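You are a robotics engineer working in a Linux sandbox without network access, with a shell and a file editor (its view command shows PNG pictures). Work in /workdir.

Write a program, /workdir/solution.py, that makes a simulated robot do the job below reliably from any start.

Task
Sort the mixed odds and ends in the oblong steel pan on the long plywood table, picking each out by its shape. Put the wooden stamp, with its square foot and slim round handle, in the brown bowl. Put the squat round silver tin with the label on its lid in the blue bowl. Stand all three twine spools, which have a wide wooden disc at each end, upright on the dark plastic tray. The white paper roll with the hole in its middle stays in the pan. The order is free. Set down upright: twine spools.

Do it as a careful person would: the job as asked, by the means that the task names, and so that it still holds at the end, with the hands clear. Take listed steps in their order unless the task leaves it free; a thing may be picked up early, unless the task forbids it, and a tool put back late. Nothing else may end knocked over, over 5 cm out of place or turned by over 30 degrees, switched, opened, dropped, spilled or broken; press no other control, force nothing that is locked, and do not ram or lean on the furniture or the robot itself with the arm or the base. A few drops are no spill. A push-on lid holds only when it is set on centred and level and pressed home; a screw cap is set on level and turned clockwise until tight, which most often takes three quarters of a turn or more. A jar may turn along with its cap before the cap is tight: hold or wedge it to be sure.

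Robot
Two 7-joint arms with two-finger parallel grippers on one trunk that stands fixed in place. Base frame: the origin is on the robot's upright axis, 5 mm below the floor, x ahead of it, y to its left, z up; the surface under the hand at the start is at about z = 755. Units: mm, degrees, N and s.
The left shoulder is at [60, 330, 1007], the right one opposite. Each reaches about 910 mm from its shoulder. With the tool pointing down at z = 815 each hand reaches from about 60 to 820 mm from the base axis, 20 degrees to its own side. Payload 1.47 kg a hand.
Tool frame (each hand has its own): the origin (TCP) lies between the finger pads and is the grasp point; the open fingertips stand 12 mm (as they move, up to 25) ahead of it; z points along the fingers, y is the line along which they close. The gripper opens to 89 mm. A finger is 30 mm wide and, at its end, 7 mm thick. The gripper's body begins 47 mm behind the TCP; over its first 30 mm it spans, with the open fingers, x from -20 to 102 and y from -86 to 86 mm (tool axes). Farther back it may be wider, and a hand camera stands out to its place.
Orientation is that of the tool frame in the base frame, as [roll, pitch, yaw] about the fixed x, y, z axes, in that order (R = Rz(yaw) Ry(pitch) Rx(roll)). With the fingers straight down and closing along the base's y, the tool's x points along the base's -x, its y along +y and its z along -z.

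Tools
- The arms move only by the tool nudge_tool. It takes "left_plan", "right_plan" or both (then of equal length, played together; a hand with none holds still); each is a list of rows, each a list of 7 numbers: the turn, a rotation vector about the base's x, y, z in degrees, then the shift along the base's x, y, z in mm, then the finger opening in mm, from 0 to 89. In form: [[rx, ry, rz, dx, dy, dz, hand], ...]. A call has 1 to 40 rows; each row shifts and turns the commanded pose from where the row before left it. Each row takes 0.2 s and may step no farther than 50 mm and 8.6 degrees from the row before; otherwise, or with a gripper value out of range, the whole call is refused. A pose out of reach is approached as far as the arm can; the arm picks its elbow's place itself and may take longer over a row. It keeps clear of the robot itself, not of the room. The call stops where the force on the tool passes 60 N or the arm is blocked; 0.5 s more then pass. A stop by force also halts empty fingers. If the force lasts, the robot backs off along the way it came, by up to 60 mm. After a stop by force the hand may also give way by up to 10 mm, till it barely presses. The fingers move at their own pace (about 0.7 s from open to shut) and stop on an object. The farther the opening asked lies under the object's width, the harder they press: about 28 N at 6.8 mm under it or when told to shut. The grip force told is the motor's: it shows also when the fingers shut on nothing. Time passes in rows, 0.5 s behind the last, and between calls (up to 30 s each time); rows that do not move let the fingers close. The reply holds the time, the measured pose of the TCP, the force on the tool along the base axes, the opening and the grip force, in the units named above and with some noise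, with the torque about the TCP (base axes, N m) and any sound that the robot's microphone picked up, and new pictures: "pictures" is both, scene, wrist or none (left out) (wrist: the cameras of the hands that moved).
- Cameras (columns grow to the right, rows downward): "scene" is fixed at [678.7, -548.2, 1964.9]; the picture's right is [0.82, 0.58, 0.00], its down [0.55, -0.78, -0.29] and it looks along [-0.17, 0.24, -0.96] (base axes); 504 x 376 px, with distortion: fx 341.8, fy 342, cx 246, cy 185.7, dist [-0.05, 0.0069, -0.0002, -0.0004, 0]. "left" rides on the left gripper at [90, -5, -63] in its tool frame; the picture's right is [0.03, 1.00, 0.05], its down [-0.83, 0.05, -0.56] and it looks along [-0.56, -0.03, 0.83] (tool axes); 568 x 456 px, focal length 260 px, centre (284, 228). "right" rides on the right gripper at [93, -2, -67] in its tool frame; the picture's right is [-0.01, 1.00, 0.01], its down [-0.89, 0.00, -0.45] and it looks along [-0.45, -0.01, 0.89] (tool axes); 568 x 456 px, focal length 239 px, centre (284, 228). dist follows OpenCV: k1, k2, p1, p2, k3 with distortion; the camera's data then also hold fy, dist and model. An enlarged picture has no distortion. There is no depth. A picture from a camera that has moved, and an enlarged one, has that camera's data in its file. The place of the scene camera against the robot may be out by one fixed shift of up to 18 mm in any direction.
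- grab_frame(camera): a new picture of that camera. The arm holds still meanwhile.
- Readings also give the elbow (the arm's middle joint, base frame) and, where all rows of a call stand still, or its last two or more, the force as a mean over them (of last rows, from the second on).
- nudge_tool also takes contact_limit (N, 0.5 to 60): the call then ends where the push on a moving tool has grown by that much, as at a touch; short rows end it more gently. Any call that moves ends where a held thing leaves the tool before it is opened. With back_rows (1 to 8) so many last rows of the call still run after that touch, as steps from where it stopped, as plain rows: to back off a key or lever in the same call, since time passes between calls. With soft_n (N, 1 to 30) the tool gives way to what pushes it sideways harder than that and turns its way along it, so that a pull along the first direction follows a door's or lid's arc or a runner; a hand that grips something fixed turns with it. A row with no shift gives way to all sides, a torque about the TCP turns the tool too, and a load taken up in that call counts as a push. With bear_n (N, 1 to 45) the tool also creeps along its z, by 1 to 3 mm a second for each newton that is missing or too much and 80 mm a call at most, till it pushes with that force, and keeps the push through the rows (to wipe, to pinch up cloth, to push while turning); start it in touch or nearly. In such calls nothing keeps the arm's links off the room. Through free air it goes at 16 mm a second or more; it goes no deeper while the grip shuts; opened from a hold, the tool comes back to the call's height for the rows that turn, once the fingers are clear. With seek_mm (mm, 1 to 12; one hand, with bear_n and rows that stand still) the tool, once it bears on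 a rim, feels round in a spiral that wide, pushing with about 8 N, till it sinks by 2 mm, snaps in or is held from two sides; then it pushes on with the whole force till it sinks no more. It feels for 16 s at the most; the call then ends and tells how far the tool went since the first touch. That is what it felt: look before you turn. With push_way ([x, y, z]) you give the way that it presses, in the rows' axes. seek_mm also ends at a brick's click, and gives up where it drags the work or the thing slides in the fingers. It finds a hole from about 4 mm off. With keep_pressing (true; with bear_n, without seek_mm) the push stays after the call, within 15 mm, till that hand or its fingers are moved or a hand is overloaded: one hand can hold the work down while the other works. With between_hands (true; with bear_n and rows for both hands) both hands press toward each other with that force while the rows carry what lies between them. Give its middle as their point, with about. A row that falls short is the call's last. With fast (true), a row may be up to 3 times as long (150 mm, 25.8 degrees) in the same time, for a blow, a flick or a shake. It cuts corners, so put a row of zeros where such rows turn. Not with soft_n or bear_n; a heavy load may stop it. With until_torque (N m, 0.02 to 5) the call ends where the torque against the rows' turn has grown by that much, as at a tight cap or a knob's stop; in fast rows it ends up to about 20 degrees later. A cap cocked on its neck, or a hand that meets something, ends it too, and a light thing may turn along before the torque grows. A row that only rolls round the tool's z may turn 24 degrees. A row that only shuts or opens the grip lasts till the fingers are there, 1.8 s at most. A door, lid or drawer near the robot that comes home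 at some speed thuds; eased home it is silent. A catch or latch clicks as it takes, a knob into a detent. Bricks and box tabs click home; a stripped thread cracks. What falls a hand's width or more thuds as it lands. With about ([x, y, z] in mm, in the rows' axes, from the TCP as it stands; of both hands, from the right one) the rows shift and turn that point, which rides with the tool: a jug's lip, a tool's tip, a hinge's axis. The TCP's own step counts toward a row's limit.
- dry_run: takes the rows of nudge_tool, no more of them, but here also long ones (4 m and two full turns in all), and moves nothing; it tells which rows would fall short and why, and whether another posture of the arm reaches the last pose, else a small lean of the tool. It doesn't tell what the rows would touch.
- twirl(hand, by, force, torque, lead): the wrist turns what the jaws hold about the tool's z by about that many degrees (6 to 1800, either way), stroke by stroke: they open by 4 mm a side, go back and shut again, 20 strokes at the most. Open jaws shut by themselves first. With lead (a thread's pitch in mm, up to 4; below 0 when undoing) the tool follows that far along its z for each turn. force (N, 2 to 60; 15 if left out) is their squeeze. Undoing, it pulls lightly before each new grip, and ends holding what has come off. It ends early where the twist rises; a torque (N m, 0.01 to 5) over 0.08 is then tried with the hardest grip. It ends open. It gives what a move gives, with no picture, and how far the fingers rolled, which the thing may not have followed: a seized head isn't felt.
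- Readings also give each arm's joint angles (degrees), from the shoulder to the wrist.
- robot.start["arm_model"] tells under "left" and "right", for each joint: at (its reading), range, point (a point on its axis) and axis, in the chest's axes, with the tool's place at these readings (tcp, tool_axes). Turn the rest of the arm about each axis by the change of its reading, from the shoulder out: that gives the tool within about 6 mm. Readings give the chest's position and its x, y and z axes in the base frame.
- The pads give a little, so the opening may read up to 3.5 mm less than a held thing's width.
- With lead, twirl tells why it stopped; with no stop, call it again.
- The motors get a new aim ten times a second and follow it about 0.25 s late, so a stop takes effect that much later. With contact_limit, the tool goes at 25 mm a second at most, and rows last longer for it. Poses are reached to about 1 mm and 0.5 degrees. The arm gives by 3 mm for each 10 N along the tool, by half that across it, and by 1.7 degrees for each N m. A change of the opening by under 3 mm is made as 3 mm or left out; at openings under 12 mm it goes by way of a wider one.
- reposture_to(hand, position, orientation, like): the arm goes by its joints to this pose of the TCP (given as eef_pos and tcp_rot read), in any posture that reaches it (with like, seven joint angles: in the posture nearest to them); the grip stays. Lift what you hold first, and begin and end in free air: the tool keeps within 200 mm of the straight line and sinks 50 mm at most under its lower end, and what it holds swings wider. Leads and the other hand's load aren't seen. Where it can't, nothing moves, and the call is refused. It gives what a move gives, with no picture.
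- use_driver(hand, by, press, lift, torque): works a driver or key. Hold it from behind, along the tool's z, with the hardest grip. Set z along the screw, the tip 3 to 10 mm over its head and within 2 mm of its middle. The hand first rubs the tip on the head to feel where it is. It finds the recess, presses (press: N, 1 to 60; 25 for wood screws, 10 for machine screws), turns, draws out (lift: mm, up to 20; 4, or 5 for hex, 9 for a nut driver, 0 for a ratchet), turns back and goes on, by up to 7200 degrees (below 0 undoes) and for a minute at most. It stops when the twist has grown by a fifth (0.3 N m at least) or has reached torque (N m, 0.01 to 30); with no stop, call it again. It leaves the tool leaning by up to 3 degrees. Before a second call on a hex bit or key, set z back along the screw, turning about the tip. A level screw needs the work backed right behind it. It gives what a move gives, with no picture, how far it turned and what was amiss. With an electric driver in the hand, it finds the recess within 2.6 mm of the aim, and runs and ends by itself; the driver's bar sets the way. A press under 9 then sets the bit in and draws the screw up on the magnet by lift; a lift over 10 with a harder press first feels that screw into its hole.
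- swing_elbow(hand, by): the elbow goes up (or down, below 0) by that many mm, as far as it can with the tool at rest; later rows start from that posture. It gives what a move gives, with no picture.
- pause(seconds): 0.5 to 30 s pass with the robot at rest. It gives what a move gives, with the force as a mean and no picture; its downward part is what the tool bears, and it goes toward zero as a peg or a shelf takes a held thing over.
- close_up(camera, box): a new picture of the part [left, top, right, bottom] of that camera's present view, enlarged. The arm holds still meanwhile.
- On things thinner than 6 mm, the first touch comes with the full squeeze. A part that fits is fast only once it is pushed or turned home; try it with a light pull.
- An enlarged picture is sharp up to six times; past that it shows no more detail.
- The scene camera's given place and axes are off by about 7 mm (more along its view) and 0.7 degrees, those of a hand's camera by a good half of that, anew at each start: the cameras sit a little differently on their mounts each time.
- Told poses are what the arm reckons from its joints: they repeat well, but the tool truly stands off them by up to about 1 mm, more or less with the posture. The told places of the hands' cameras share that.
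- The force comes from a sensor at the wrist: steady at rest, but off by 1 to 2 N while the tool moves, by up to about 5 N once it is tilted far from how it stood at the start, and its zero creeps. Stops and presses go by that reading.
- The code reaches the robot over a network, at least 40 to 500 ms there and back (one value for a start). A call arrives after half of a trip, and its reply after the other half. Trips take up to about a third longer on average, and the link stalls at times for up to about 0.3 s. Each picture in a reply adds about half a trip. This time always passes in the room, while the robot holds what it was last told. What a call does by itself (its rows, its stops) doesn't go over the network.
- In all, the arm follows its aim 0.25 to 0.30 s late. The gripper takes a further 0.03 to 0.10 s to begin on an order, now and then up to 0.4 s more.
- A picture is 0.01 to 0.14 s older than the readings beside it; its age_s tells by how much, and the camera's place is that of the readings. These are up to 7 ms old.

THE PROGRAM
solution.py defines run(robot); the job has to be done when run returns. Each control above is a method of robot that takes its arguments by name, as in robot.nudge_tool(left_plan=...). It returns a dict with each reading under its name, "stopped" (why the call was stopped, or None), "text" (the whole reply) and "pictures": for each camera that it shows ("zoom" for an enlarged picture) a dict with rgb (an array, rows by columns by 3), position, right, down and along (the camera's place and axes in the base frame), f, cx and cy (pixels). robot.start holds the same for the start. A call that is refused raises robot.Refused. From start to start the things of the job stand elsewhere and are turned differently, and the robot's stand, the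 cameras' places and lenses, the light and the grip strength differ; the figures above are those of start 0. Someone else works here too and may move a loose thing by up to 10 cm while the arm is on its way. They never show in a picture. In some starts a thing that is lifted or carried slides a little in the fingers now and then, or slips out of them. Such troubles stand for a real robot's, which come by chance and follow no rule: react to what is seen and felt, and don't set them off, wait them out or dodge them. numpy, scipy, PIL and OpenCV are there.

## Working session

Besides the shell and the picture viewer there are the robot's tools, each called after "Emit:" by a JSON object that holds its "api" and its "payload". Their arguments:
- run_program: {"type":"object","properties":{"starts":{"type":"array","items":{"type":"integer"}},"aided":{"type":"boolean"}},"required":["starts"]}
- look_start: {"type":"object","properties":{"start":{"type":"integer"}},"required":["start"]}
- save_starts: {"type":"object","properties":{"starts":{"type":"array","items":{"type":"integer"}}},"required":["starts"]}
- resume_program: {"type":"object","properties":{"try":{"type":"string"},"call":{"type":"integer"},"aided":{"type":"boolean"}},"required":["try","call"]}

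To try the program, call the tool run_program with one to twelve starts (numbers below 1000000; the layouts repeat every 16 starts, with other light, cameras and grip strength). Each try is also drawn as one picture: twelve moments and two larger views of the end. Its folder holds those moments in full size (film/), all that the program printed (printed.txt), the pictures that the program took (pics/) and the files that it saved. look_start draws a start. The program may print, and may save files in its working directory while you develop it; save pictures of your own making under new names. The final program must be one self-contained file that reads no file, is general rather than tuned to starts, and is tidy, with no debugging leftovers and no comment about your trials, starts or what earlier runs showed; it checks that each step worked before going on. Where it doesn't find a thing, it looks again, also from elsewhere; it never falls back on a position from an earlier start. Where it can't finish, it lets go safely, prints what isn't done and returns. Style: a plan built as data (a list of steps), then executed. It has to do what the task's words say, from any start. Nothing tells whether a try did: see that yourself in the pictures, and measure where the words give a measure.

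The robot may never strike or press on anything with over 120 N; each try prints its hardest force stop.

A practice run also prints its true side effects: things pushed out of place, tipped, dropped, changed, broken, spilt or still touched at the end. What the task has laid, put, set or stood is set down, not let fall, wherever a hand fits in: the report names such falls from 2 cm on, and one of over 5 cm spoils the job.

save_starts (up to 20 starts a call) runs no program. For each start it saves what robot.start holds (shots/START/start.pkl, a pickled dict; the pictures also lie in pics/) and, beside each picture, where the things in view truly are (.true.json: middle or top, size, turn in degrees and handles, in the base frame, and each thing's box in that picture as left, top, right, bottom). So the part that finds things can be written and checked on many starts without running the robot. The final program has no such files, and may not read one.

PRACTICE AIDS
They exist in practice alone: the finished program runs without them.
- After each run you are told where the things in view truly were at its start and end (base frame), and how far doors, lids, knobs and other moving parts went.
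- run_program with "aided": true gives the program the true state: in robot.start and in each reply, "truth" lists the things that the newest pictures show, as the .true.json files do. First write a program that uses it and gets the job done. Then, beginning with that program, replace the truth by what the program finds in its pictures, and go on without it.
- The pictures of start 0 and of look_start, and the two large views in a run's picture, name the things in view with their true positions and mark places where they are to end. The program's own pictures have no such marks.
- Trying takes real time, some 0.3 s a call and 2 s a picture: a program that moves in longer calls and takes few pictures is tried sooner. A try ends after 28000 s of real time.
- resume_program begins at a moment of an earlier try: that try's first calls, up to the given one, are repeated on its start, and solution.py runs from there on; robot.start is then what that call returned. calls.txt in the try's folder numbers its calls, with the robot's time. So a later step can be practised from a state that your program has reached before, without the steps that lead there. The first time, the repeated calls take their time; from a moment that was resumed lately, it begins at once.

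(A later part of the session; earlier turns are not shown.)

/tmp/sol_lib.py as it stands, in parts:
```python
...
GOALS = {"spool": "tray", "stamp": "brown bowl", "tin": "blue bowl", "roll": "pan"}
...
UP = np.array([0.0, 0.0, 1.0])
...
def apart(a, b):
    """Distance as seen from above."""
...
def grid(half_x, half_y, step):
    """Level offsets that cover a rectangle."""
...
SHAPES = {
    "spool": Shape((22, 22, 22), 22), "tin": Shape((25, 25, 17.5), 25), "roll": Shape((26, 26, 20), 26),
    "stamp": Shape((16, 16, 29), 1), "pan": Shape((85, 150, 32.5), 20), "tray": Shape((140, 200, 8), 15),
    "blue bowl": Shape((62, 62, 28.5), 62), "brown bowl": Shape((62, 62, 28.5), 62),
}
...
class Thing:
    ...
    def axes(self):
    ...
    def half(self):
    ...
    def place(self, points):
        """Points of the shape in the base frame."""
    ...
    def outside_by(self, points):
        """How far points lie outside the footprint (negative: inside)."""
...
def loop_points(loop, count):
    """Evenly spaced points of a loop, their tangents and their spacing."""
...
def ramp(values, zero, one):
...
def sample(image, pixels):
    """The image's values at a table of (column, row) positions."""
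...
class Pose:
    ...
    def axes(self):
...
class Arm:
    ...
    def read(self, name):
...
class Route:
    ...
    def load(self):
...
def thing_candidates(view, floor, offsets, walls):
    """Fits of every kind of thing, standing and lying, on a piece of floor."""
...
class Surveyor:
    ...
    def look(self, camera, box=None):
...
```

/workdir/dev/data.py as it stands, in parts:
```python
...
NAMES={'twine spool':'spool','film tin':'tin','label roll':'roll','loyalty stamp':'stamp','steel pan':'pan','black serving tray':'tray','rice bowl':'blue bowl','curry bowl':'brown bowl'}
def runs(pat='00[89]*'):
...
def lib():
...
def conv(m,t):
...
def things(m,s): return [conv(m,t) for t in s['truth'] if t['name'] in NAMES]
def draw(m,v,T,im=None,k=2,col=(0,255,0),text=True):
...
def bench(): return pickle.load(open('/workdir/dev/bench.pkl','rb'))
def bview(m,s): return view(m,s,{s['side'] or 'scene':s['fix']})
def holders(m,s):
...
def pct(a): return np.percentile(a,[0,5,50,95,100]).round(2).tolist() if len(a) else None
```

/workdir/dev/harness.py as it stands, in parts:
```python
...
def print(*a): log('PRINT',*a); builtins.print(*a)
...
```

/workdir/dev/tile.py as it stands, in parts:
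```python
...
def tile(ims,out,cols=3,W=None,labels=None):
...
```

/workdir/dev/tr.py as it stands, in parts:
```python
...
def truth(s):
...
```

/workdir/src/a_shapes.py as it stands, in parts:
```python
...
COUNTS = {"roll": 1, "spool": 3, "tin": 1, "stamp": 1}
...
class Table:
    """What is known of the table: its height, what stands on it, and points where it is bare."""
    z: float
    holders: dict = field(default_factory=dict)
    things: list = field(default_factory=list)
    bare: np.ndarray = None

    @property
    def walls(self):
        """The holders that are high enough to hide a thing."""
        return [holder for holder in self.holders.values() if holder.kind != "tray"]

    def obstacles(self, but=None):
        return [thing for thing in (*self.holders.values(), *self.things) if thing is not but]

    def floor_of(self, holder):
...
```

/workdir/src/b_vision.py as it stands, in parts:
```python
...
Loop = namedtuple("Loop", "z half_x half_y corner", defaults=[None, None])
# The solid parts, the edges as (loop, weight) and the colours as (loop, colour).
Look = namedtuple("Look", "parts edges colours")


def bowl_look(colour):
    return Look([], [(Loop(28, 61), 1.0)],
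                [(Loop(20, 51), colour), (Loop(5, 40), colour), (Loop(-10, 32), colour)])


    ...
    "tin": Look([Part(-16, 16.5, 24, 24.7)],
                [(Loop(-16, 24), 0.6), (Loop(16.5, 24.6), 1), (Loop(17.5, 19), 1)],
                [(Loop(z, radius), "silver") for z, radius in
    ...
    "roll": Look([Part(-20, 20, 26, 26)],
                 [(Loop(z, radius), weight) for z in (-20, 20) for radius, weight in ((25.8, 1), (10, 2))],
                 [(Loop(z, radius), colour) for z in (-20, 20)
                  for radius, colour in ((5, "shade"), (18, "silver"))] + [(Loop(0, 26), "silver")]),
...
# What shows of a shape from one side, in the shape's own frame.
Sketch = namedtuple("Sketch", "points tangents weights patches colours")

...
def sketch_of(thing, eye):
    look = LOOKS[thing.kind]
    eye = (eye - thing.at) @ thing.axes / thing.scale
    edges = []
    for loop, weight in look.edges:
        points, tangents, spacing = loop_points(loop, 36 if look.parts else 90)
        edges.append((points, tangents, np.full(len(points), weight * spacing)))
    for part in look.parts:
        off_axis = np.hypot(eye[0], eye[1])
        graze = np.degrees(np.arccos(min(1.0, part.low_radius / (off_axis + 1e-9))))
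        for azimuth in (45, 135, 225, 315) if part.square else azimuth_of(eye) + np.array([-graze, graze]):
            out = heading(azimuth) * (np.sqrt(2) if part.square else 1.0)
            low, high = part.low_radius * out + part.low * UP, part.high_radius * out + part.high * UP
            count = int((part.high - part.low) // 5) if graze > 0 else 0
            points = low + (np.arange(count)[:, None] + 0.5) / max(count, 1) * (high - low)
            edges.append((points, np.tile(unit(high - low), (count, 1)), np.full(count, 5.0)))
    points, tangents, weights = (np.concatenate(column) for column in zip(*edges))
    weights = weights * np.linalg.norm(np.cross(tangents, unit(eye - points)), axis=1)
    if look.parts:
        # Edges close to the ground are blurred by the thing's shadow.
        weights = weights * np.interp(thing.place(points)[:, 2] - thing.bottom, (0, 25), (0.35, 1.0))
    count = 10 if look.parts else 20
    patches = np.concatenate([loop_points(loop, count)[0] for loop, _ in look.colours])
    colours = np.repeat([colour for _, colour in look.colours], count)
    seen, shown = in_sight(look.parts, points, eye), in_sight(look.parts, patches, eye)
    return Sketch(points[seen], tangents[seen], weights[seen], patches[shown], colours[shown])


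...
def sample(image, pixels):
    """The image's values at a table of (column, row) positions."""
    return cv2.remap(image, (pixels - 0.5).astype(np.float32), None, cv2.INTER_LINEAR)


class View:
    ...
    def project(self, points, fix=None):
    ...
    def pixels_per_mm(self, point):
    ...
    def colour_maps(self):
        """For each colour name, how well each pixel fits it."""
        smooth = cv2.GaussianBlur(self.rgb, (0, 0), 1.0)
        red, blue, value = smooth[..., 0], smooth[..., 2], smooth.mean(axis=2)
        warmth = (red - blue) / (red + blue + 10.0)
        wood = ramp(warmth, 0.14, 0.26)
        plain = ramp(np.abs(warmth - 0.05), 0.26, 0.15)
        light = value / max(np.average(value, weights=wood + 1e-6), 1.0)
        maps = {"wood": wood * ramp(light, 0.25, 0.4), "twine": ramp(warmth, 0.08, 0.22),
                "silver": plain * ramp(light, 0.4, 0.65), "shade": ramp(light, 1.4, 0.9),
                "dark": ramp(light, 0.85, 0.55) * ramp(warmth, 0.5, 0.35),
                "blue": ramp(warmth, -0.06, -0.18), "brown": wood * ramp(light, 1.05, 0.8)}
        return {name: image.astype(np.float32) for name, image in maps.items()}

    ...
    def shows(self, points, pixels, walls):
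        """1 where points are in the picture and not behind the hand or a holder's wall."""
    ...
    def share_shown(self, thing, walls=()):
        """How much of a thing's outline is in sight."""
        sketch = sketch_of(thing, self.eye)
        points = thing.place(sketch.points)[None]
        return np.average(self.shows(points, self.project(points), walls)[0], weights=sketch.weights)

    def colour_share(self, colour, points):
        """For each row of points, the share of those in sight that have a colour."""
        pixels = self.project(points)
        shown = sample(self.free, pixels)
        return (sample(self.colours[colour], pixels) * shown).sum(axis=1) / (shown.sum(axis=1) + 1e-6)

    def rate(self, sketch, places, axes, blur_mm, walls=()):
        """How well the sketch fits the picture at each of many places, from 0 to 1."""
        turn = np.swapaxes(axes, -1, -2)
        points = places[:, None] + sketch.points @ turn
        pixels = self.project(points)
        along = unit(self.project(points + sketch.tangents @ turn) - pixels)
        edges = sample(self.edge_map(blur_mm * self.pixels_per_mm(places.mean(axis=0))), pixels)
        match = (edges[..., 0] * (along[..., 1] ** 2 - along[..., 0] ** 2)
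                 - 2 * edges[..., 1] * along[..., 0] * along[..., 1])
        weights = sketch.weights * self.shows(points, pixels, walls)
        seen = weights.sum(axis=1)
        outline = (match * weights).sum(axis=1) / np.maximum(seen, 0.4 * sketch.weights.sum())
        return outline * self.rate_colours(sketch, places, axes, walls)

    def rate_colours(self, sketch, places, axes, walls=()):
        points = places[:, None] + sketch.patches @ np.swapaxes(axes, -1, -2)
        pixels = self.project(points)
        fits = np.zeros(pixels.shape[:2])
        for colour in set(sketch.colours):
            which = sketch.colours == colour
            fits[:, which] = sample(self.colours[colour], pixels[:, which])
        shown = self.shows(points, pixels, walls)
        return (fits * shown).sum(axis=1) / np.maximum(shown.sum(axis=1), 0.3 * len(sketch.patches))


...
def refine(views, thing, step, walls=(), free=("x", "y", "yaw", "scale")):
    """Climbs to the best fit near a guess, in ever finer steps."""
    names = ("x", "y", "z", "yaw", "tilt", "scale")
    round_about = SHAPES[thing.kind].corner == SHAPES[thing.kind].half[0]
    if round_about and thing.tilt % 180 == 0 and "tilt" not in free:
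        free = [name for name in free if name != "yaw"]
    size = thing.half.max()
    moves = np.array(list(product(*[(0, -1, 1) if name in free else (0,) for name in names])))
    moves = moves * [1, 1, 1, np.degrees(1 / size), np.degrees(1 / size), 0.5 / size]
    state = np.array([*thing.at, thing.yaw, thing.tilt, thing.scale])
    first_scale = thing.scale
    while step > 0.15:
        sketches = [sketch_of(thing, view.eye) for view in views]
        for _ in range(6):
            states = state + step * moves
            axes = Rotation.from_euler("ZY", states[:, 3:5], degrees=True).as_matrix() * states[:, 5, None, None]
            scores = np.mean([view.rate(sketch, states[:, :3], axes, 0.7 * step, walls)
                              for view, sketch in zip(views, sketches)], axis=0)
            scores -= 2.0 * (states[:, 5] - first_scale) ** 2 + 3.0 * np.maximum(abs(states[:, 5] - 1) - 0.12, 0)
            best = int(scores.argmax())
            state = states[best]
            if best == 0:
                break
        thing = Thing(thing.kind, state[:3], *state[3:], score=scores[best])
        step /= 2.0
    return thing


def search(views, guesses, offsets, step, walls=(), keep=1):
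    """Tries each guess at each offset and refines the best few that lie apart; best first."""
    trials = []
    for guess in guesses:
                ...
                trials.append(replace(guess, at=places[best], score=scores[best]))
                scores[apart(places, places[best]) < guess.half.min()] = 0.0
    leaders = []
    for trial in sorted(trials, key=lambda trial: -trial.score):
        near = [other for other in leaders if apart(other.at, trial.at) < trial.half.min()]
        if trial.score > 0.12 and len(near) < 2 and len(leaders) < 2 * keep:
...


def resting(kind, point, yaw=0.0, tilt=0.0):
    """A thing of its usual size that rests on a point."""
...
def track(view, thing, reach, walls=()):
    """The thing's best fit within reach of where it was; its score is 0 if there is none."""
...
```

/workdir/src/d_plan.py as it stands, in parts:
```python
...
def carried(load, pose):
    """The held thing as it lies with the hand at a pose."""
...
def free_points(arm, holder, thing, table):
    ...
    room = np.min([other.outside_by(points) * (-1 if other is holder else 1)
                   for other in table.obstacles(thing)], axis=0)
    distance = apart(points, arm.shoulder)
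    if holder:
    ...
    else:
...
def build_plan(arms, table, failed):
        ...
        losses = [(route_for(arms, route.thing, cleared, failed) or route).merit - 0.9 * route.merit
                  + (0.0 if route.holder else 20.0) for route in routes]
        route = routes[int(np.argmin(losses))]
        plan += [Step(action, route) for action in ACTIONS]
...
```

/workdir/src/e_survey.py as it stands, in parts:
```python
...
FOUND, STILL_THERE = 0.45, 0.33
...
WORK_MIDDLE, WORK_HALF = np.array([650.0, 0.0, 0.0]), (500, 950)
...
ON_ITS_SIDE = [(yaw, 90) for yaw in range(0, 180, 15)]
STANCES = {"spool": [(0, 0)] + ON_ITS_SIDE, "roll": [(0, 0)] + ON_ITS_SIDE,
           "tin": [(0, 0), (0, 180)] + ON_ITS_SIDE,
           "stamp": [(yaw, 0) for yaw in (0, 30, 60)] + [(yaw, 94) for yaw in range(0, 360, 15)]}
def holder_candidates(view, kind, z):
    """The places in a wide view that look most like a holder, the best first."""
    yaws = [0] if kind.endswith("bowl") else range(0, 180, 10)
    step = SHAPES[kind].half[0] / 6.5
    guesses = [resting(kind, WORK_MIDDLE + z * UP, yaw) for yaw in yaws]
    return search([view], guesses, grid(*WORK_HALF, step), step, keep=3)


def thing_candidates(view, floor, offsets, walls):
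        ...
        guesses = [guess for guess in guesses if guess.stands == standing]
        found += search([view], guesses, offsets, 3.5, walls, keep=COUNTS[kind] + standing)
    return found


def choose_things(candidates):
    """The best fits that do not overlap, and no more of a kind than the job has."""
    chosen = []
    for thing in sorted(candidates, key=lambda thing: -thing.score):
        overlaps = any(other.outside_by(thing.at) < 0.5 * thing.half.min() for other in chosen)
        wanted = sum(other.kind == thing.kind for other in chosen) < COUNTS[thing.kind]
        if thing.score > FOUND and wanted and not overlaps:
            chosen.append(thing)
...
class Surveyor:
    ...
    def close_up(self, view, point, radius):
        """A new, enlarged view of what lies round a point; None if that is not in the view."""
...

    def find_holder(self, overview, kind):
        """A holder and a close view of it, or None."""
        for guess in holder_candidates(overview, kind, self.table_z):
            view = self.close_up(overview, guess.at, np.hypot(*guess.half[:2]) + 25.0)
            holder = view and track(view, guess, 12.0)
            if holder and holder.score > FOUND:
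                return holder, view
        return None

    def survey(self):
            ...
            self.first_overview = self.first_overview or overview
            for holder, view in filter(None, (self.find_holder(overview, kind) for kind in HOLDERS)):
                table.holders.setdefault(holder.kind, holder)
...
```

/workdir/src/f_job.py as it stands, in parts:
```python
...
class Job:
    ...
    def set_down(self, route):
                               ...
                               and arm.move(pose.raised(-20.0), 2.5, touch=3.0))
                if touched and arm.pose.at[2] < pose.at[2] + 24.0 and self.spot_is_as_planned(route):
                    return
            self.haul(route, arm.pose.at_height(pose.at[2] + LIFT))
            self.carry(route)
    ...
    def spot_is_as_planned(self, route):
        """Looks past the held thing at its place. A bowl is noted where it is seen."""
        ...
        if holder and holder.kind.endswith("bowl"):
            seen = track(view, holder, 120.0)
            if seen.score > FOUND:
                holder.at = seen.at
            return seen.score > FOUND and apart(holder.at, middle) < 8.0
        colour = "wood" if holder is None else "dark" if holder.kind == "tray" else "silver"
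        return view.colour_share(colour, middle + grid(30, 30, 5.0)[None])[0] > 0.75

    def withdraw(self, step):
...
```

```bash
cd /workdir && cp -r src /tmp/src_v1 && python3 - <<'EOF'
import re
p='src/b_vision.py'; s=open(p).read()
s=s.replace('''# The solid parts, the edges as (loop, weight) and the colours as (loop, colour).
Look = namedtuple("Look", "parts edges colours")
''','''# The solid parts; the edges as (loop, weight), where a negative weight forbids an edge; the
# colours as (loop, colour); and what share of the colours is enough, given glare and contents.
Look = namedtuple("Look", "parts edges colours enough", defaults=[0.9])
''')
s=s.replace('''(Loop(-10, 32), colour)])''','''(Loop(-10, 32), colour)], 0.5)''')
s=s.replace('''[(Loop(-16, 24), 0.6), (Loop(16.5, 24.6), 1), (Loop(17.5, 19), 1)],''','''[(Loop(-16, 24), 0.6), (Loop(16.5, 24.6), 1), (Loop(17.5, 19), 1),
                 (Loop(-16, 9.3), -1), (Loop(17.5, 9.5), -1)],''')
s=s.replace('''[(Loop(z, radius), weight) for z in (-20, 20) for radius, weight in ((25.8, 1), (10, 2))],''','''[(Loop(z, radius), weight) for z in (-20, 20)
                  for radius, weight in ((25.8, 1), (20, -0.5), (10, 2))],''')
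s=s.replace('''np.average(self.shows(points, self.project(points), walls)[0], weights=sketch.weights)''','''np.average(self.shows(points, self.project(points), walls)[0], weights=abs(sketch.weights))''')
s=s.replace('''        weights = sketch.weights * self.shows(points, pixels, walls)
        seen = weights.sum(axis=1)
        outline = (match * weights).sum(axis=1) / np.maximum(seen, 0.4 * sketch.weights.sum())
''','''        wanted, forbidden = np.maximum(sketch.weights, 0), np.maximum(-sketch.weights, 0)
        shown = self.shows(points, pixels, walls)
        outline = (match * shown) @ wanted - (np.maximum(match, 0) * shown) @ forbidden
        outline /= np.maximum(shown @ wanted, 0.4 * wanted.sum())
''')
s=s.replace('''        return (fits * shown).sum(axis=1) / np.maximum(shown.sum(axis=1), 0.3 * len(sketch.patches))
''','''        share = (fits * shown).sum(axis=1) / np.maximum(shown.sum(axis=1), 0.3 * len(sketch.patches))
        return np.minimum(share / sketch.enough, 1.0)
''')
s=s.replace('"points tangents weights patches colours")','"points tangents weights patches colours enough")')
s=s.replace('patches[shown], colours[shown])','patches[shown], colours[shown], look.enough)')
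s=s.replace('''    first_scale = thing.scale
''','')
s=s.replace('''view.rate(sketch, states[:, :3], axes, 0.7 * step, walls)''','''view.rate(sketch, states[:, :3], axes, max(0.7 * step, min(size / 35, 1.7)), walls)''')
s=s.replace('''2.0 * (states[:, 5] - first_scale) ** 2 +''','''5.0 * (states[:, 5] - 1) ** 2 +''')
open(p,'w').write(s)
EOF
cd dev && cat > b_things.py <<'EOF'
from data import *
import collections,time
from dataclasses import replace
from tr import truth
from multiprocessing import Pool
m=lib(); cv2.setNumThreads(1)
def job(s):
    out=[]; v=bview(m,s); H=holders(m,s); st=int(s['run'][5:]); T0=[conv(m,t) for t in truth(st) if NAMES[t['name']] in m.COUNTS]
    for k,h in H.items():
        ray=v.axes@[*(np.array(v.free.shape[::-1])/2-v.centre)/v.focal,1]; c=v.eye+ray*(h.at[2]-v.eye[2])/ray[2]
        if m.apart(c,h.at)<(30 if 'bowl' in k else 110):
            f=m.track(v,h,12)
            if f.score<0.4: continue
            off=m.grid(*f.half[:2],3.5)@f.axes.T; off=off[f.outside_by(f.at+off)<-10]
            for c in m.thing_candidates(v,np.append(f.at[:2],s['z']+4),off,[f]):
                if c.score<0.35: continue
                ok=c.tilt==0 and (any(t.kind==c.kind and m.apart(t.at,c.at)<10 for t in T0) or (m.GOALS[c.kind]==k and k!='pan'))
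                p=v.project(c.at); r=int(45*v.pixels_per_mm(c.at)); im=draw(m,v,[c],k=1,text=False,col=(0,255,0) if ok else (0,0,255))
                im=cv2.getRectSubPix(im,(2*r,2*r),(float(p[0]),float(p[1])))
                out.append(dict(run=s['run'],i=s['i'],cam='hand' if s['side'] else 'scene',holder=k,kind=c.kind,tilt=int(round(c.tilt)),at=c.at,score=float(c.score),ok=ok,im=cv2.resize(im,(160,160)),shown=v.share_shown(c,[f]),ppm=v.pixels_per_mm(c.at)))
    return out
if __name__=='__main__':
    t0=time.time(); B=[s for s in bench() if s['tag'].split()[0] in('survey',) and not s['wide']]+pickle.load(open('bench2.pkl','rb'))
    with Pool(2) as P: R=sum(P.map(job,B,4),[])
    R.sort(key=lambda r:-r['score']); K=[]
    G=collections.defaultdict(list)
    for r in R:
        g=G[r['run'],r['i'],r['kind'],r['tilt']]
        if not any(np.linalg.norm(q['at']-r['at'])<25 for q in g): g.append(r); K.append(r)
    D=collections.defaultdict(list)
    for r in K: D[r['cam'],r['kind'],r['ok'],r['holder'] if r['ok'] else str(r['tilt'])].append(r['score'])
    for k in sorted(D): print(*k,len(D[k]),pct(D[k]))
    pickle.dump(K,open('b_things.pkl','wb')); print(time.time()-t0)
EOF
cat > mkbench2.py <<'EOF'
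from data import *
m=lib(); B0=bench(); B=[]; rng=np.random.default_rng(0)
for n,S in runs('011*'):
    mine=[b for b in B0 if b['run']==n[4:]]; have={b['i'] for b in mine}; last={s['side']:s['fix'] for s in S if np.any(s['fix'])}
    C=[dict(s,run=n[4:],i=i,wide=False,H=mine[0]['H'],fix=last[s['side']],z=S[-1]['z']) for i,s in enumerate(S) if s['tag']=='survey' and i not in have and s['pic']['f']>(420 if not s['side'] else 300)]
    hand=[c for c in C if c['side']][:90]; scene=[c for c in C if not c['side']][-8:]
    print(n,len(hand),len(scene)); B+=hand+scene
pickle.dump(B,open('bench2.pkl','wb'))
EOF
python3 mkbench2.py && OMP_NUM_THREADS=1 python3 b_things.py
```

```text
011_start100 0 0
011_start101 0 8
011_start102 0 8
011_start103 90 8
011_start104 0 0
011_start105 0 0
011_start106 0 0
011_start107 51 8
011_start108 0 0
011_start109 0 0
011_start110 0 1
011_start111 90 8
hand roll False 90 21 [0.35, 0.36, 0.37, 0.42, 0.43]
hand roll True pan 37 [0.74, 0.78, 0.81, 0.84, 0.84]
hand spool False 0 68 [0.35, 0.37, 0.61, 0.75, 0.8]
hand spool False 90 127 [0.35, 0.35, 0.41, 0.53, 0.57]
hand spool True pan 67 [0.56, 0.69, 0.76, 0.81, 0.86]
hand spool True tray 21 [0.35, 0.39, 0.69, 0.75, 0.75]
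hand stamp False 0 7 [0.35, 0.35, 0.37, 0.51, 0.52]
hand stamp False 94 47 [0.36, 0.36, 0.44, 0.62, 0.64]
hand stamp True brown bowl 1 [0.74, 0.74, 0.74, 0.74, 0.74]
hand stamp True pan 36 [0.68, 0.69, 0.73, 0.78, 0.79]
hand tin False 0 9 [0.35, 0.35, 0.38, 0.39, 0.39]
hand tin False 180 20 [0.35, 0.36, 0.41, 0.63, 0.68]
hand tin False 90 35 [0.35, 0.35, 0.39, 0.46, 0.51]
hand tin True blue bowl 2 [0.57, 0.57, 0.57, 0.57, 0.57]
hand tin True pan 4 [0.6, 0.61, 0.64, 0.67, 0.68]
scene roll False 90 33 [0.35, 0.35, 0.37, 0.4, 0.41]
scene roll True pan 66 [0.65, 0.66, 0.83, 0.87, 0.91]
scene spool False 0 99 [0.36, 0.37, 0.43, 0.56, 0.82]
scene spool False 90 92 [0.35, 0.35, 0.38, 0.43, 0.47]
scene spool True pan 144 [0.44, 0.7, 0.77, 0.84, 0.86]
scene spool True tray 40 [0.7, 0.7, 0.78, 0.85, 0.89]
scene stamp False 0 7 [0.36, 0.39, 0.45, 0.69, 0.71]
scene stamp False 94 33 [0.35, 0.36, 0.42, 0.51, 0.52]
scene stamp True brown bowl 12 [0.64, 0.65, 0.72, 0.75, 0.75]
scene stamp True pan 49 [0.64, 0.65, 0.71, 0.73, 0.74]
scene tin False 0 15 [0.35, 0.35, 0.41, 0.45, 0.45]
scene tin False 180 91 [0.35, 0.36, 0.59, 0.67, 0.68]
scene tin False 90 82 [0.35, 0.35, 0.37, 0.43, 0.45]
scene tin True blue bowl 27 [0.61, 0.61, 0.66, 0.7, 0.73]
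scene tin True pan 34 [0.57, 0.58, 0.61, 0.68, 0.71]
357.27240109443665
```

```bash
cd /workdir/dev && cat > v_things.py <<'EOF'
from data import *
import collections
K=pickle.load(open('b_things.pkl','rb')); c=collections.Counter(); L=[]; th=float(sys.argv[1])
G=collections.defaultdict(list)
for r in K: G[r['run'],r['i']].append(r)
for r in K:
    beaten=any(q['score']>r['score'] and np.linalg.norm((q['at']-r['at'])[:2])<25 for q in G[r['run'],r['i']])
    key=(r['cam'],r['kind'],r['tilt'],r['run'],r['holder'])
    if ((not r['ok'] and r['score']>th and not beaten) or (r['ok'] and r['score']<0.56)) and c[key]<2: c[key]+=1; L.append(r)
print(len(L)); L=L[:50]
tile([r['im'] for r in L],'t.png',10,180,[f"{r['run'][5:]}{r['cam'][0]} {r['kind'][:3]}{r['tilt']} {r['score']:.2f}" for r in L])
EOF
python3 v_things.py 0.43
```

```text
64
```

View /workdir/dev/t.png

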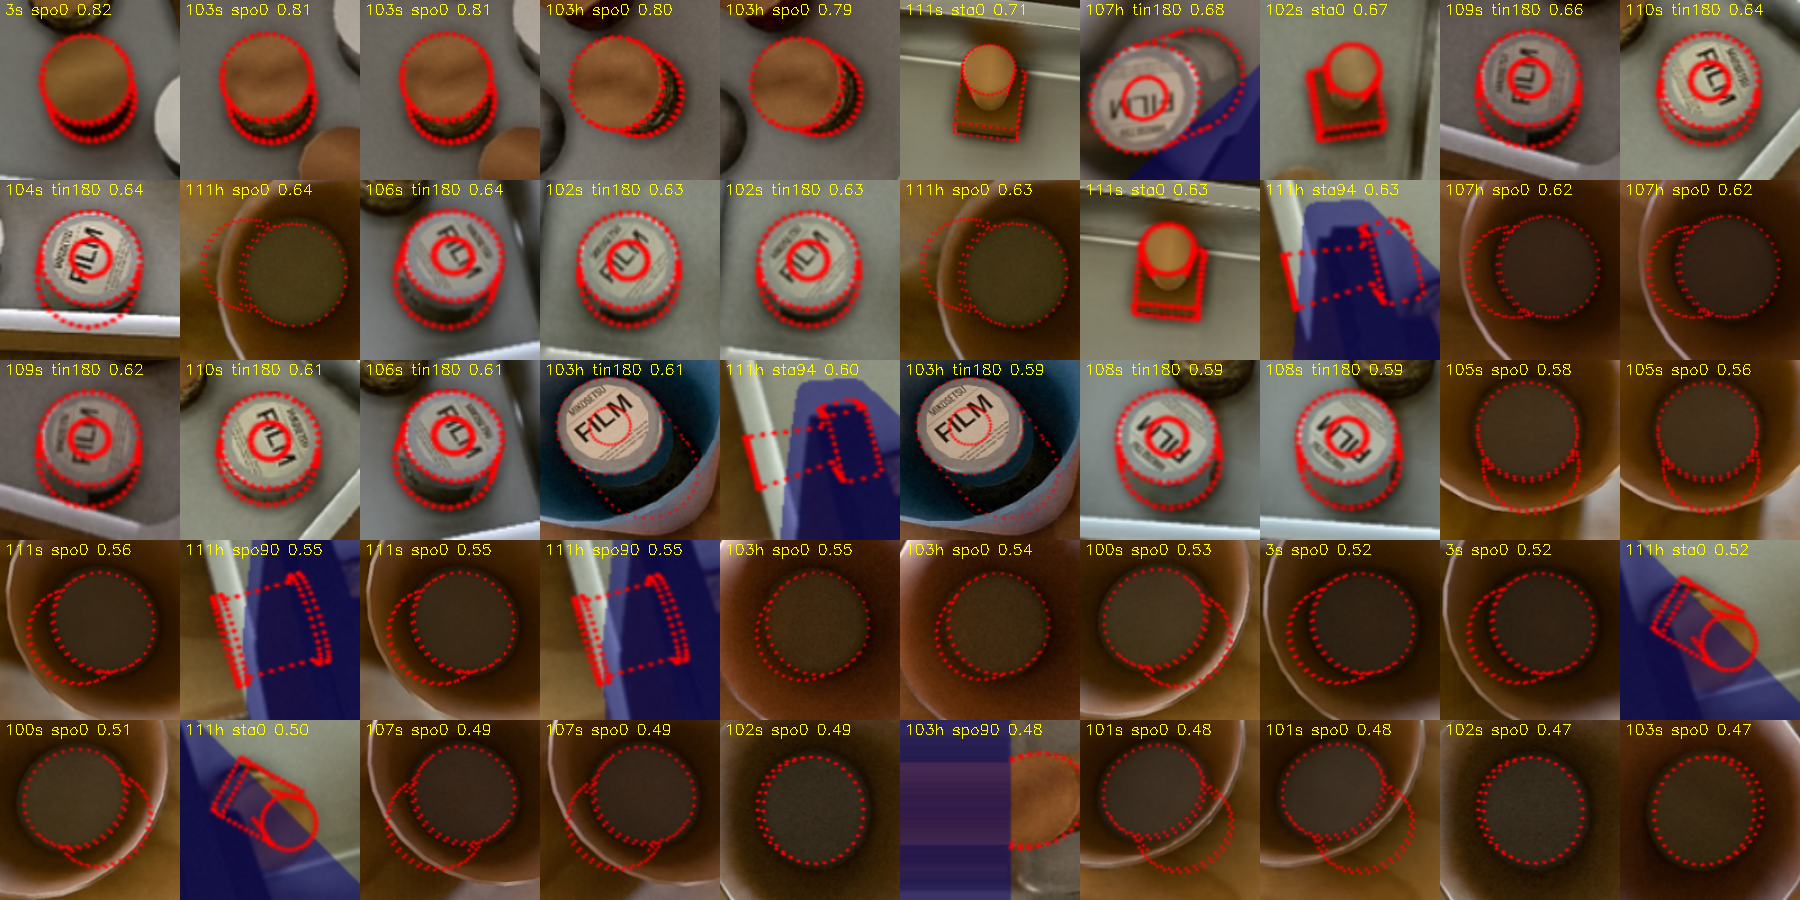

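```bash
cd /workdir/dev && cat > t_light.py <<'EOF'
from data import *
import collections
m=lib(); K=pickle.load(open('b_things.pkl','rb')); B={(s['run'],s['i']):s for s in bench()+pickle.load(open('bench2.pkl','rb'))}
D=collections.defaultdict(list)
def meas(v,t):
    smooth = cv2.GaussianBlur(v.rgb, (0, 0), 1.0); red, blue, value = smooth[..., 0], smooth[..., 2], smooth.mean(axis=2)
    warmth = (red - blue) / (red + blue + 10.0); wood = m.ramp(warmth, 0.14, 0.26); light = value / max(np.average(value, weights=wood + 1e-6), 1.0)
    px=v.project(t.place(m.loop_points(m.Loop(22,12),10)[0])[None])
    if m.sample(v.free,px).min()<1: return None
    return m.sample(light.astype('f4'),px).mean(),m.sample(warmth,px).mean()
for r in K:
    if r['kind']=='spool' and r['tilt']==0 and r['score']>0.42 and (r['ok'] or r['holder']=='brown bowl'):
        o=meas(bview(m,B[r['run'],r['i']]),m.Thing('spool',r['at']))
        if o: D[r['cam'],r['holder']].append(o)
for s in B.values():
    if s['side'] and s['truth'] and s['wide']:
        v=bview(m,s)
        for t in things(m,s):
            if t.kind=='spool' and t.tilt<3 and t.at[2]<s['z']+35 and np.linalg.norm(t.at-v.eye)<260 and v.share_shown(t,holders(m,s).values())>0.6:
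                o=meas(v,t)
                if o: D['work',s['tag'].split()[0]].append(o)
for k,v in D.items(): v=np.array(v); print(k,len(v),pct(v[:,0]),pct(v[:,1]))
EOF
python3 t_light.py
```

```text
('scene', 'tray') 40 [0.91, 0.99, 1.09, 1.3, 1.32] [0.35, 0.37, 0.43, 0.49, 0.5]
('scene', 'pan') 142 [0.91, 0.95, 1.11, 1.44, 1.6] [0.42, 0.43, 0.49, 0.6, 0.6]
('hand', 'pan') 59 [0.83, 0.93, 1.1, 1.42, 1.44] [0.47, 0.49, 0.52, 0.56, 0.58]
('hand', 'tray') 18 [1.06, 1.06, 1.28, 1.62, 1.63] [0.37, 0.37, 0.43, 0.47, 0.48]
('hand', 'brown bowl') 33 [0.43, 0.44, 0.51, 0.62, 1.02] [0.37, 0.37, 0.38, 0.54, 0.55]
('scene', 'brown bowl') 33 [0.45, 0.46, 0.51, 0.64, 0.8] [0.26, 0.26, 0.36, 0.53, 0.63]
('work', 'calibrate') 2 [1.01, 1.01, 1.08, 1.14, 1.14] [0.43, 0.44, 0.52, 0.6, 0.61]
('work', 'approach') 12 [0.7, 0.76, 1.01, 1.45, 1.59] [0.44, 0.45, 0.51, 0.62, 0.62]
('work', 'set_down') 7 [1.41, 1.41, 1.67, 1.94, 1.98] [0.22, 0.23, 0.27, 0.45, 0.48]
('work', 'take') 2 [1.78, 1.78, 1.79, 1.8, 1.8] [0.28, 0.28, 0.3, 0.32, 0.32]
('work', 'cal') 41 [0.83, 0.84, 1.0, 1.18, 1.3] [0.43, 0.43, 0.51, 0.65, 0.67]
('work', 'hover') 50 [0.78, 0.82, 1.01, 1.25, 1.47] [0.37, 0.4, 0.51, 0.62, 0.67]
('work', 'down') 39 [0.55, 0.61, 1.04, 1.73, 2.0] [0.22, 0.3, 0.53, 0.68, 0.71]
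('work', 'set') 32 [0.7, 1.07, 1.45, 3.63, 4.58] [0.09, 0.15, 0.27, 0.49, 0.53]
('work', 'after') 38 [1.07, 1.18, 1.48, 2.1, 2.55] [0.23, 0.3, 0.41, 0.49, 0.5]
('work', 'carry') 20 [1.02, 1.07, 1.61, 2.31, 2.49] [0.21, 0.27, 0.39, 0.49, 0.52]
('work', 'low') 10 [1.12, 1.14, 2.31, 4.12, 4.64] [0.14, 0.16, 0.28, 0.38, 0.43]
('work', 'lift') 18 [0.84, 0.84, 1.03, 1.56, 2.21] [0.04, 0.35, 0.5, 0.66, 0.68]
```

```bash
cd /workdir && python3 - <<'EOF'
def sub(p,pairs):
    s=open(p).read()
    for a,b in pairs:
        assert s.count(a)==1,(p,a,s.count(a))
        s=s.replace(a,b)
    open(p,'w').write(s)
sub('src/b_vision.py',[
('places[best]) < guess.half.min()]','places[best]) < guess.half[0]]'),
('trial.at) < trial.half.min()]','trial.at) < trial.half[0]]'),
('''"shade": ramp(light, 1.4, 0.9),
''','''"shade": ramp(light, 1.4, 0.9),
                "light": ramp(light, 0.6, 0.8),
'''),
('''    def colour_share(self, colour, points):
        """For each row of points, the share of those in sight that have a colour."""
        pixels = self.project(points)
        shown = sample(self.free, pixels)
        return (sample(self.colours[colour], pixels) * shown).sum(axis=1) / (shown.sum(axis=1) + 1e-6)
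''','''    def colour_share(self, colour, points, hidden=0.0):
        """For each row of points, the share that has a colour; those out of sight count as hidden."""
        pixels = self.project(points)
        shown = sample(self.free, pixels)
        return (sample(self.colours[colour], pixels) * shown + hidden * (1 - shown)).mean(axis=1)
'''),
])
sub('src/e_survey.py',[
('''"tin": [(0, 0), (0, 180)] + ON_ITS_SIDE,''','''"tin": [(0, 0), (0, 180)] + ON_ITS_SIDE,'''),
('''keep=COUNTS[kind] + standing)
    return found
''','''keep=COUNTS[kind] + standing)
    return [thing for thing in found if thing.score > FOUND and is_credible(view, thing, walls)]


def is_credible(view, thing, walls):
    """Whether enough of a fit is in sight, and it is no dark disc like the floor of a bowl."""
    top = thing.place(loop_points(Loop(thing.half[2], 12), 10)[0])
    dark_disc = thing.kind == "spool" and thing.stands and view.colour_share("light", top[None], 1.0)[0] < 0.5
    return view.share_shown(thing, walls) > 0.55 and not dark_disc
'''),
('if thing.score > FOUND and wanted and not overlaps','if wanted and not overlaps'),
('''    def find_holder(self, overview, kind):
        """A holder and a close view of it, or None."""
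        for guess in holder_candidates(overview, kind, self.table_z):
            view = self.close_up(overview, guess.at, np.hypot(*guess.half[:2]) + 25.0)
            holder = view and track(view, guess, 12.0)
            if holder and holder.score > FOUND:
                return holder, view
        return None
''','''    def find_holder(self, overview, kind, table):
        """A holder and a close view of it, or None."""
        known = table.holders.get(kind)
        for guess in [known] if known else holder_candidates(overview, kind, table.z):
            view = self.close_up(overview, guess.at, np.hypot(*guess.half[:2]) + 25.0)
            if view:
                fits = [track(view, replace(guess, scale=scale), 12.0) for scale in (1.0, guess.scale)]
                holder = max(fits, key=lambda fit: fit.score)
                if holder.score > FOUND:
                    return holder, view
        return None
'''),
('self.find_holder(overview, kind) for','self.find_holder(overview, kind, table) for'),
])
sub('src/a_shapes.py',[
('''its height, what stands on it, and points where it is bare."""''','''its height, what stands on it, where it is bare and where not to set things."""'''),
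('''    bare: np.ndarray = None
''','''    bare: np.ndarray = None
    shunned: list = field(default_factory=list)
'''),
])
sub('src/d_plan.py',[
('''                   for other in table.obstacles(thing)], axis=0)
''','''                   for other in table.obstacles(thing)] + [apart(points, point) for point in table.shunned], axis=0)
'''),
('''                  + (0.0 if route.holder else 20.0) for route in routes]
''','''                  + 8.0 * max(sum(apart(pose.at, route.thing.at) < 30.0 for pose in failed) - 1, 0)
                  + (0.0 if route.holder else 20.0) for route in routes]
'''),
])
sub('src/f_job.py',[
('''                if touched and arm.pose.at[2] < pose.at[2] + 24.0 and self.spot_is_as_planned(route):
                    return
''','''                if touched and arm.pose.at[2] < pose.at[2] + 24.0:
                    return
            self.table.shunned.append(carried(route.load, pose).at)
'''),
('''            seen = track(view, holder, 120.0)
            if seen.score > FOUND:
                holder.at = seen.at
            return seen.score > FOUND and apart(holder.at, middle) < 8.0
        colour = "wood" if holder is None else "dark" if holder.kind == "tray" else "silver"
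        return view.colour_share(colour, middle + grid(30, 30, 5.0)[None])[0] > 0.75
''','''            near, far = track(view, holder, 6.0), track(view, holder, 120.0)
            if far.score > max(FOUND, near.score + 0.15) and apart(far.at, holder.at) > 8.0:
                holder.at = far.at
                return False
            return near.score > STILL_THERE
        colour = "wood" if holder is None else "dark" if holder.kind == "tray" else "silver"
        free = view.colour_share(colour, middle + grid(30, 30, 5.0)[None], 1.0)[0] > 0.8
        if not free:
            self.table.shunned.append(middle)
        return free
'''),
])
EOF
cd dev && OMP_NUM_THREADS=1 python3 b_hold.py
```

```text
close hand blue bowl 5 [0.91, 0.91, 0.93, 0.94, 0.94]
close hand brown bowl 13 [0.71, 0.72, 0.78, 0.83, 0.83]
close hand pan 12 [0.65, 0.69, 0.85, 0.89, 0.92]
close hand tray 2 [0.9, 0.9, 0.9, 0.9, 0.9]
close scene blue bowl 66 [0.88, 0.88, 0.94, 0.96, 0.97]
close scene brown bowl 63 [0.65, 0.7, 0.76, 0.83, 0.86]
close scene pan 79 [0.79, 0.81, 0.9, 0.92, 0.93]
close scene tray 66 [0.87, 0.88, 0.93, 0.94, 0.94]
err hand blue bowl 5 [0.43, 0.58, 2.07, 3.41, 3.65]
err hand brown bowl 13 [0.4, 0.43, 1.08, 4.25, 4.26]
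err hand pan 12 [0.19, 0.21, 1.18, 4.47, 4.52]
err hand tray 2 [0.57, 0.58, 0.65, 0.72, 0.73]
err scene blue bowl 66 [0.23, 0.35, 1.48, 5.41, 5.84]
err scene brown bowl 63 [0.34, 0.47, 2.33, 4.54, 6.25]
err scene pan 79 [0.13, 0.19, 0.63, 1.86, 2.2]
err scene tray 66 [0.48, 0.54, 1.27, 3.7, 4.24]
false hand blue bowl 45 [0.0, 0.0, 0.0, 0.22, 0.3]
false hand brown bowl 37 [0.0, 0.0, 0.0, 0.38, 0.4]
false hand pan 52 [0.0, 0.0, 0.0, 0.05, 0.2]
false hand tray 20 [0.0, 0.0, 0.0, 0.0, 0.0]
false scene blue bowl 198 [0.0, 0.0, 0.0, 0.0, 0.17]
false scene brown bowl 177 [0.0, 0.0, 0.0, 0.37, 0.42]
false scene pan 30 [0.0, 0.0, 0.0, 0.08, 0.17]
false scene tray 42 [0.0, 0.0, 0.0, 0.0, 0.0]
local high blue bowl 42 [0.79, 0.82, 0.93, 0.96, 0.96]
local high brown bowl 63 [0.6, 0.67, 0.76, 0.81, 0.85]
local low blue bowl 35 [0.76, 0.77, 0.9, 0.94, 0.94]
local low brown bowl 28 [0.62, 0.66, 0.7, 0.77, 0.78]
localerr high blue bowl 42 [0.0, 0.26, 1.08, 2.12, 3.22]
localerr high brown bowl 63 [0.26, 0.37, 1.41, 4.86, 8.44]
localerr low blue bowl 35 [0.26, 0.48, 2.1, 3.05, 3.05]
localerr low brown bowl 28 [0.37, 0.49, 2.11, 5.32, 7.46]
localfalse high blue bowl 42 [0.0, 0.0, 0.08, 0.33, 0.57]
localfalse high brown bowl 63 [0.0, 0.0, 0.19, 0.59, 0.7]
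localfalse low blue bowl 35 [0.0, 0.0, 0.0, 0.38, 0.65]
localfalse low brown bowl 28 [0.0, 0.0, 0.0, 0.35, 0.45]
rank hand blue bowl 3 {0: 3}
rank hand brown bowl 8 {0: 7, 9: 1}
rank hand pan 6 {0: 6}
rank hand tray 5 {0: 5}
rank scene blue bowl 59 {0: 59}
rank scene brown bowl 59 {0: 52, 9: 7}
rank scene pan 59 {0: 59}
rank scene tray 58 {0: 58}
wideerr high blue bowl 42 [0.02, 0.03, 0.11, 0.25, 1.94]
wideerr high brown bowl 63 [0.03, 0.03, 0.12, 2.46, 11.58]
wideerr low blue bowl 35 [0.01, 0.02, 0.12, 1.02, 4.88]
wideerr low brown bowl 28 [0.04, 0.05, 0.16, 4.16, 6.97]
1 193.78580975532532
```

```bash
cd /workdir/dev && cat > b_brown.py <<'EOF'
from data import *
import time
m=lib(); ims=[]; L=[]; marg=[]; t0=time.time(); n=0
for s in bench():
    if s['tag'].split()[0] in('survey','zoom') and s['wide']:
      for raw in (0,1):
        v=bview(m,s); h=holders(m,s)['brown bowl']; z=s['z']
        if v.share_shown(h)<0.8: continue
        if raw:
            px=v.project(h.at+[0,0,28]); v=view(m,s); ray=v.axes@[*(px-v.centre)/v.focal,1]; z=755; h.at=v.eye+ray*(z+57-v.eye[2])/ray[2]-[0,0,28]
        F=m.holder_candidates(v,'brown bowl',z); d=[m.apart(f.at,h.at) for f in F]; n+=1
        if not F or d[0]>20:
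            print(s['run'],s['i'],raw,[(round(x),round(float(f.score),2)) for x,f in zip(d,F)],'true %.2f'%m.track(v,h,10).score); ims.append(draw(m,v,F,k=1)); L.append(s['run'])
        else: marg.append((F[0].score,F[1].score if len(F)>1 else 0))
print(n,pct(np.array(marg)[:,0]),pct(np.array(marg)[:,1]),(time.time()-t0)/n)
if ims: tile(ims[:8],'t.png',4,480,L[:8])
EOF
OMP_NUM_THREADS=1 python3 b_brown.py
```

```text
start105 0 0 [(42, 0.46), (409, 0.4), (297, 0.36)] true 0.47
start105 0 1 [(43, 0.45), (319, 0.41), (428, 0.41)] true 0.47
start105 14 0 [(43, 0.48), (411, 0.4), (298, 0.38)] true 0.47
start105 14 1 [(43, 0.47), (427, 0.42), (304, 0.39)] true 0.47
start107 14 1 [(363, 0.44), (325, 0.34), (405, 0.34)] true 0.72
start107 23 1 [(438, 0.43), (893, 0.38), (945, 0.37)] true 0.67
start107 81 0 [(373, 0.46), (296, 0.43), (353, 0.3)] true 0.74
start107 81 1 [(365, 0.47), (316, 0.44), (346, 0.31)] true 0.73
start108 0 1 [(214, 0.42), (34, 0.4), (323, 0.34)] true 0.53
start108 14 0 [(34, 0.42), (213, 0.41), (124, 0.38)] true 0.53
start108 14 1 [(34, 0.42), (214, 0.42), (324, 0.35)] true 0.53
start108 23 1 [(214, 0.43), (34, 0.41), (324, 0.36)] true 0.53
start108 63 0 [(27, 0.44), (213, 0.42), (125, 0.38)] true 0.53
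start108 63 1 [(28, 0.44), (214, 0.42), (324, 0.34)] true 0.53
134 [0.5, 0.52, 0.65, 0.74, 0.77] [0.25, 0.3, 0.43, 0.51, 0.55] 0.20733771039478816
```

```bash
cd /workdir && cat > dev/ed.py <<'EOF'
def sub(p,pairs):
    p='/workdir/'+p; s=open(p).read()
    for a,b in pairs:
        assert s.count(a)==1,(p,a,s.count(a))
        s=s.replace(a,b)
    open(p,'w').write(s)
EOF
cd dev && python3 - <<'EOF'
from ed import sub
sub('src/e_survey.py',[
('''    yaws = [0] if kind.endswith("bowl") else range(0, 180, 10)
    step = SHAPES[kind].half[0] / 6.5
    guesses = [resting(kind, WORK_MIDDLE + z * UP, yaw) for yaw in yaws]
    return search([view], guesses, grid(*WORK_HALF, step), step, keep=3)
''','''    if kind.endswith("bowl"):
        yaws, step, keep = [0], 4.0, 8
    else:
        yaws, step, keep = range(0, 180, 10), SHAPES[kind].half[0] / 6.5, 3
    guesses = [resting(kind, WORK_MIDDLE + z * UP, yaw) for yaw in yaws]
    return search([view], guesses, grid(*WORK_HALF, step), step, keep=keep)[:4]
''')])
sub('src/b_vision.py',[
('''    return cv2.remap(image, (pixels - 0.5).astype(np.float32), None, cv2.INTER_LINEAR)
''','''    blocks = np.array_split((pixels - 0.5).astype(np.float32), len(pixels) // 30000 + 1)
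    return np.concatenate([cv2.remap(image, block, None, cv2.INTER_LINEAR) for block in blocks])
''')])
EOF
OMP_NUM_THREADS=1 /usr/bin/time -v python3 b_brown.py 2>&1 | grep -E "^start|^[0-9]|Maximum res" || OMP_NUM_THREADS=1 python3 b_brown.py
```

```text
134 [0.47, 0.5, 0.64, 0.74, 0.77] [0.28, 0.35, 0.43, 0.51, 0.55] 0.9964837102747676
```

```bash
cd /workdir && cat src/*.py dev/harness.py > solution.py && python3 -c "import solution"
```

```text
(no output)
```

Emit:
{"api": "run_program", "payload": {"starts": [107,111,102,103]}}

```text
start 107: the program ran to its end; ended at 360 s after 156 calls; force stops 0; side effects: none; picture: runs/013_start107/film.png
truly, at the start (base frame, mm): loyalty stamp middle [483.0, 83.0, 780.0], turned 177.0 degrees; curry bowl middle [585.0, 530.0, 775.0], turned -91.0 degrees; film tin middle [532.0, 192.0, 768.0], turned 46.0 degrees; rice bowl middle [517.0, -324.0, 775.0], turned -91.0 degrees; twine spool middle [450.0, 173.0, 773.0], turned -107.0 degrees; black serving tray middle [832.0, 101.0, 755.0], turned 98.0 degrees; twine spool middle [557.0, 1.0, 773.0], turned 174.0 degrees; twine spool middle [472.0, -6.0, 773.0], turned 8.0 degrees; steel pan middle [505.0, 80.0, 779.0], turned 6.0 degrees; label roll middle [540.0, 84.0, 771.0], turned 6.0 degrees
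truly, at the end (base frame, mm): loyalty stamp middle [583.0, 528.0, 781.0], turned -138.0 degrees; curry bowl middle [586.0, 530.0, 775.0], turned -91.0 degrees; film tin middle [518.0, -322.0, 769.0], turned 11.0 degrees; rice bowl middle [517.0, -324.0, 775.0], turned -91.0 degrees; twine spool middle [694.0, 154.0, 773.0], turned -128.0 degrees; black serving tray middle [832.0, 101.0, 755.0], turned 98.0 degrees; twine spool middle [782.0, 166.0, 773.0], turned 168.0 degrees; twine spool middle [694.0, 73.0, 773.0], turned 2.0 degrees
Starting afresh: the tin is not where it was expected
Done: all things are seen in their places.

start 111: the program ran to its end; ended at 413 s after 182 calls; force stops 0; side effects: none; picture: runs/013_start111/film.png
truly, at the start (base frame, mm): loyalty stamp middle [448.0, 75.0, 789.0], turned -74.0 degrees; curry bowl middle [550.0, 447.0, 784.0], turned -107.0 degrees; film tin middle [522.0, 190.0, 777.0], turned -75.0 degrees; rice bowl middle [579.0, -305.0, 784.0], turned 148.0 degrees; twine spool middle [452.0, 170.0, 782.0], turned 164.0 degrees; black serving tray middle [788.0, 77.0, 764.0], turned -170.0 degrees; twine spool middle [558.0, 8.0, 782.0], turned 130.0 degrees; twine spool middle [498.0, -6.0, 782.0], turned -23.0 degrees; steel pan middle [505.0, 90.0, 789.0], turned 8.0 degrees; label roll middle [540.0, 95.0, 780.0], turned 8.0 degrees
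truly, at the end (base frame, mm): loyalty stamp middle [547.0, 446.0, 790.0], turned -66.0 degrees; curry bowl middle [551.0, 448.0, 784.0], turned -107.0 degrees; film tin middle [582.0, -300.0, 778.0], turned -123.0 degrees; rice bowl middle [580.0, -302.0, 784.0], turned 148.0 degrees; twine spool middle [695.0, 194.0, 782.0], turned 169.0 degrees; black serving tray middle [788.0, 77.0, 764.0], turned -170.0 degrees; twine spool middle [734.0, -73.0, 782.0], turned 120.0 degrees; twine spool middle [712.0, 105.0, 782.0], turned -19.0 degrees
Starting afresh: the spool is not where it was expected
Starting afresh: the spool is not where it was expected
Done: all things are seen in their places.

start 102: the program ran to its end; ended at 313 s after 143 calls; force stops 0; side effects: none; picture: runs/013_start102/film.png
truly, at the start (base frame, mm): loyalty stamp middle [443.0, -300.0, 776.0], turned -28.0 degrees; curry bowl middle [722.0, -12.0, 771.0], turned -133.0 degrees; film tin middle [593.0, -297.0, 764.0], turned -175.0 degrees; rice bowl middle [363.0, -696.0, 771.0], turned 48.0 degrees; twine spool middle [534.0, -255.0, 769.0], turned -17.0 degrees; black serving tray middle [743.0, -580.0, 751.0], turned -62.0 degrees; twine spool middle [439.0, -414.0, 769.0], turned 21.0 degrees; twine spool middle [389.0, -358.0, 769.0], turned 91.0 degrees; label roll middle [513.0, -355.0, 767.0], turned -53.0 degrees; steel pan middle [492.0, -327.0, 777.0], turned -53.0 degrees
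truly, at the end (base frame, mm): loyalty stamp middle [722.0, -11.0, 777.0], turned 6.0 degrees; curry bowl middle [723.0, -12.0, 771.0], turned -133.0 degrees; film tin middle [363.0, -698.0, 765.0], turned 147.0 degrees; rice bowl middle [362.0, -696.0, 771.0], turned 48.0 degrees; twine spool middle [675.0, -538.0, 769.0], turned -29.0 degrees; black serving tray middle [743.0, -580.0, 751.0], turned -62.0 degrees; twine spool middle [639.0, -660.0, 769.0], turned 9.0 degrees; twine spool middle [596.0, -581.0, 769.0], turned 78.0 degrees
Done: all things are seen in their places.

start 103: the program ran to its end; ended at 355 s after 140 calls; force stops 0; side effects: none; picture: runs/013_start103/film.png
truly, at the start (base frame, mm): loyalty stamp middle [476.0, 46.0, 787.0], turned 85.0 degrees; curry bowl middle [620.0, -360.0, 783.0], turned -122.0 degrees; film tin middle [535.0, 136.0, 776.0], turned 32.0 degrees; rice bowl middle [411.0, 432.0, 783.0], turned -112.0 degrees; twine spool middle [477.0, 113.0, 780.0], turned 168.0 degrees; black serving tray middle [857.0, -9.0, 763.0], turned 19.0 degrees; twine spool middle [567.0, -47.0, 780.0], turned 85.0 degrees; twine spool middle [495.0, -74.0, 780.0], turned 50.0 degrees; steel pan middle [514.0, 30.0, 785.0], turned 8.0 degrees; label roll middle [549.0, 35.0, 778.0], turned 8.0 degrees
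truly, at the end (base frame, mm): loyalty stamp middle [623.0, -361.0, 789.0], turned 40.0 degrees; curry bowl middle [620.0, -360.0, 783.0], turned -122.0 degrees; film tin middle [412.0, 432.0, 777.0], turned -9.0 degrees; rice bowl middle [411.0, 432.0, 783.0], turned -112.0 degrees; twine spool middle [819.0, -137.0, 781.0], turned 54.0 degrees; black serving tray middle [857.0, -9.0, 763.0], turned 19.0 degrees; twine spool middle [788.0, -52.0, 781.0], turned 105.0 degrees; twine spool middle [750.0, 92.0, 781.0], turned 152.0 degrees
Done: all things are seen in their places.
```

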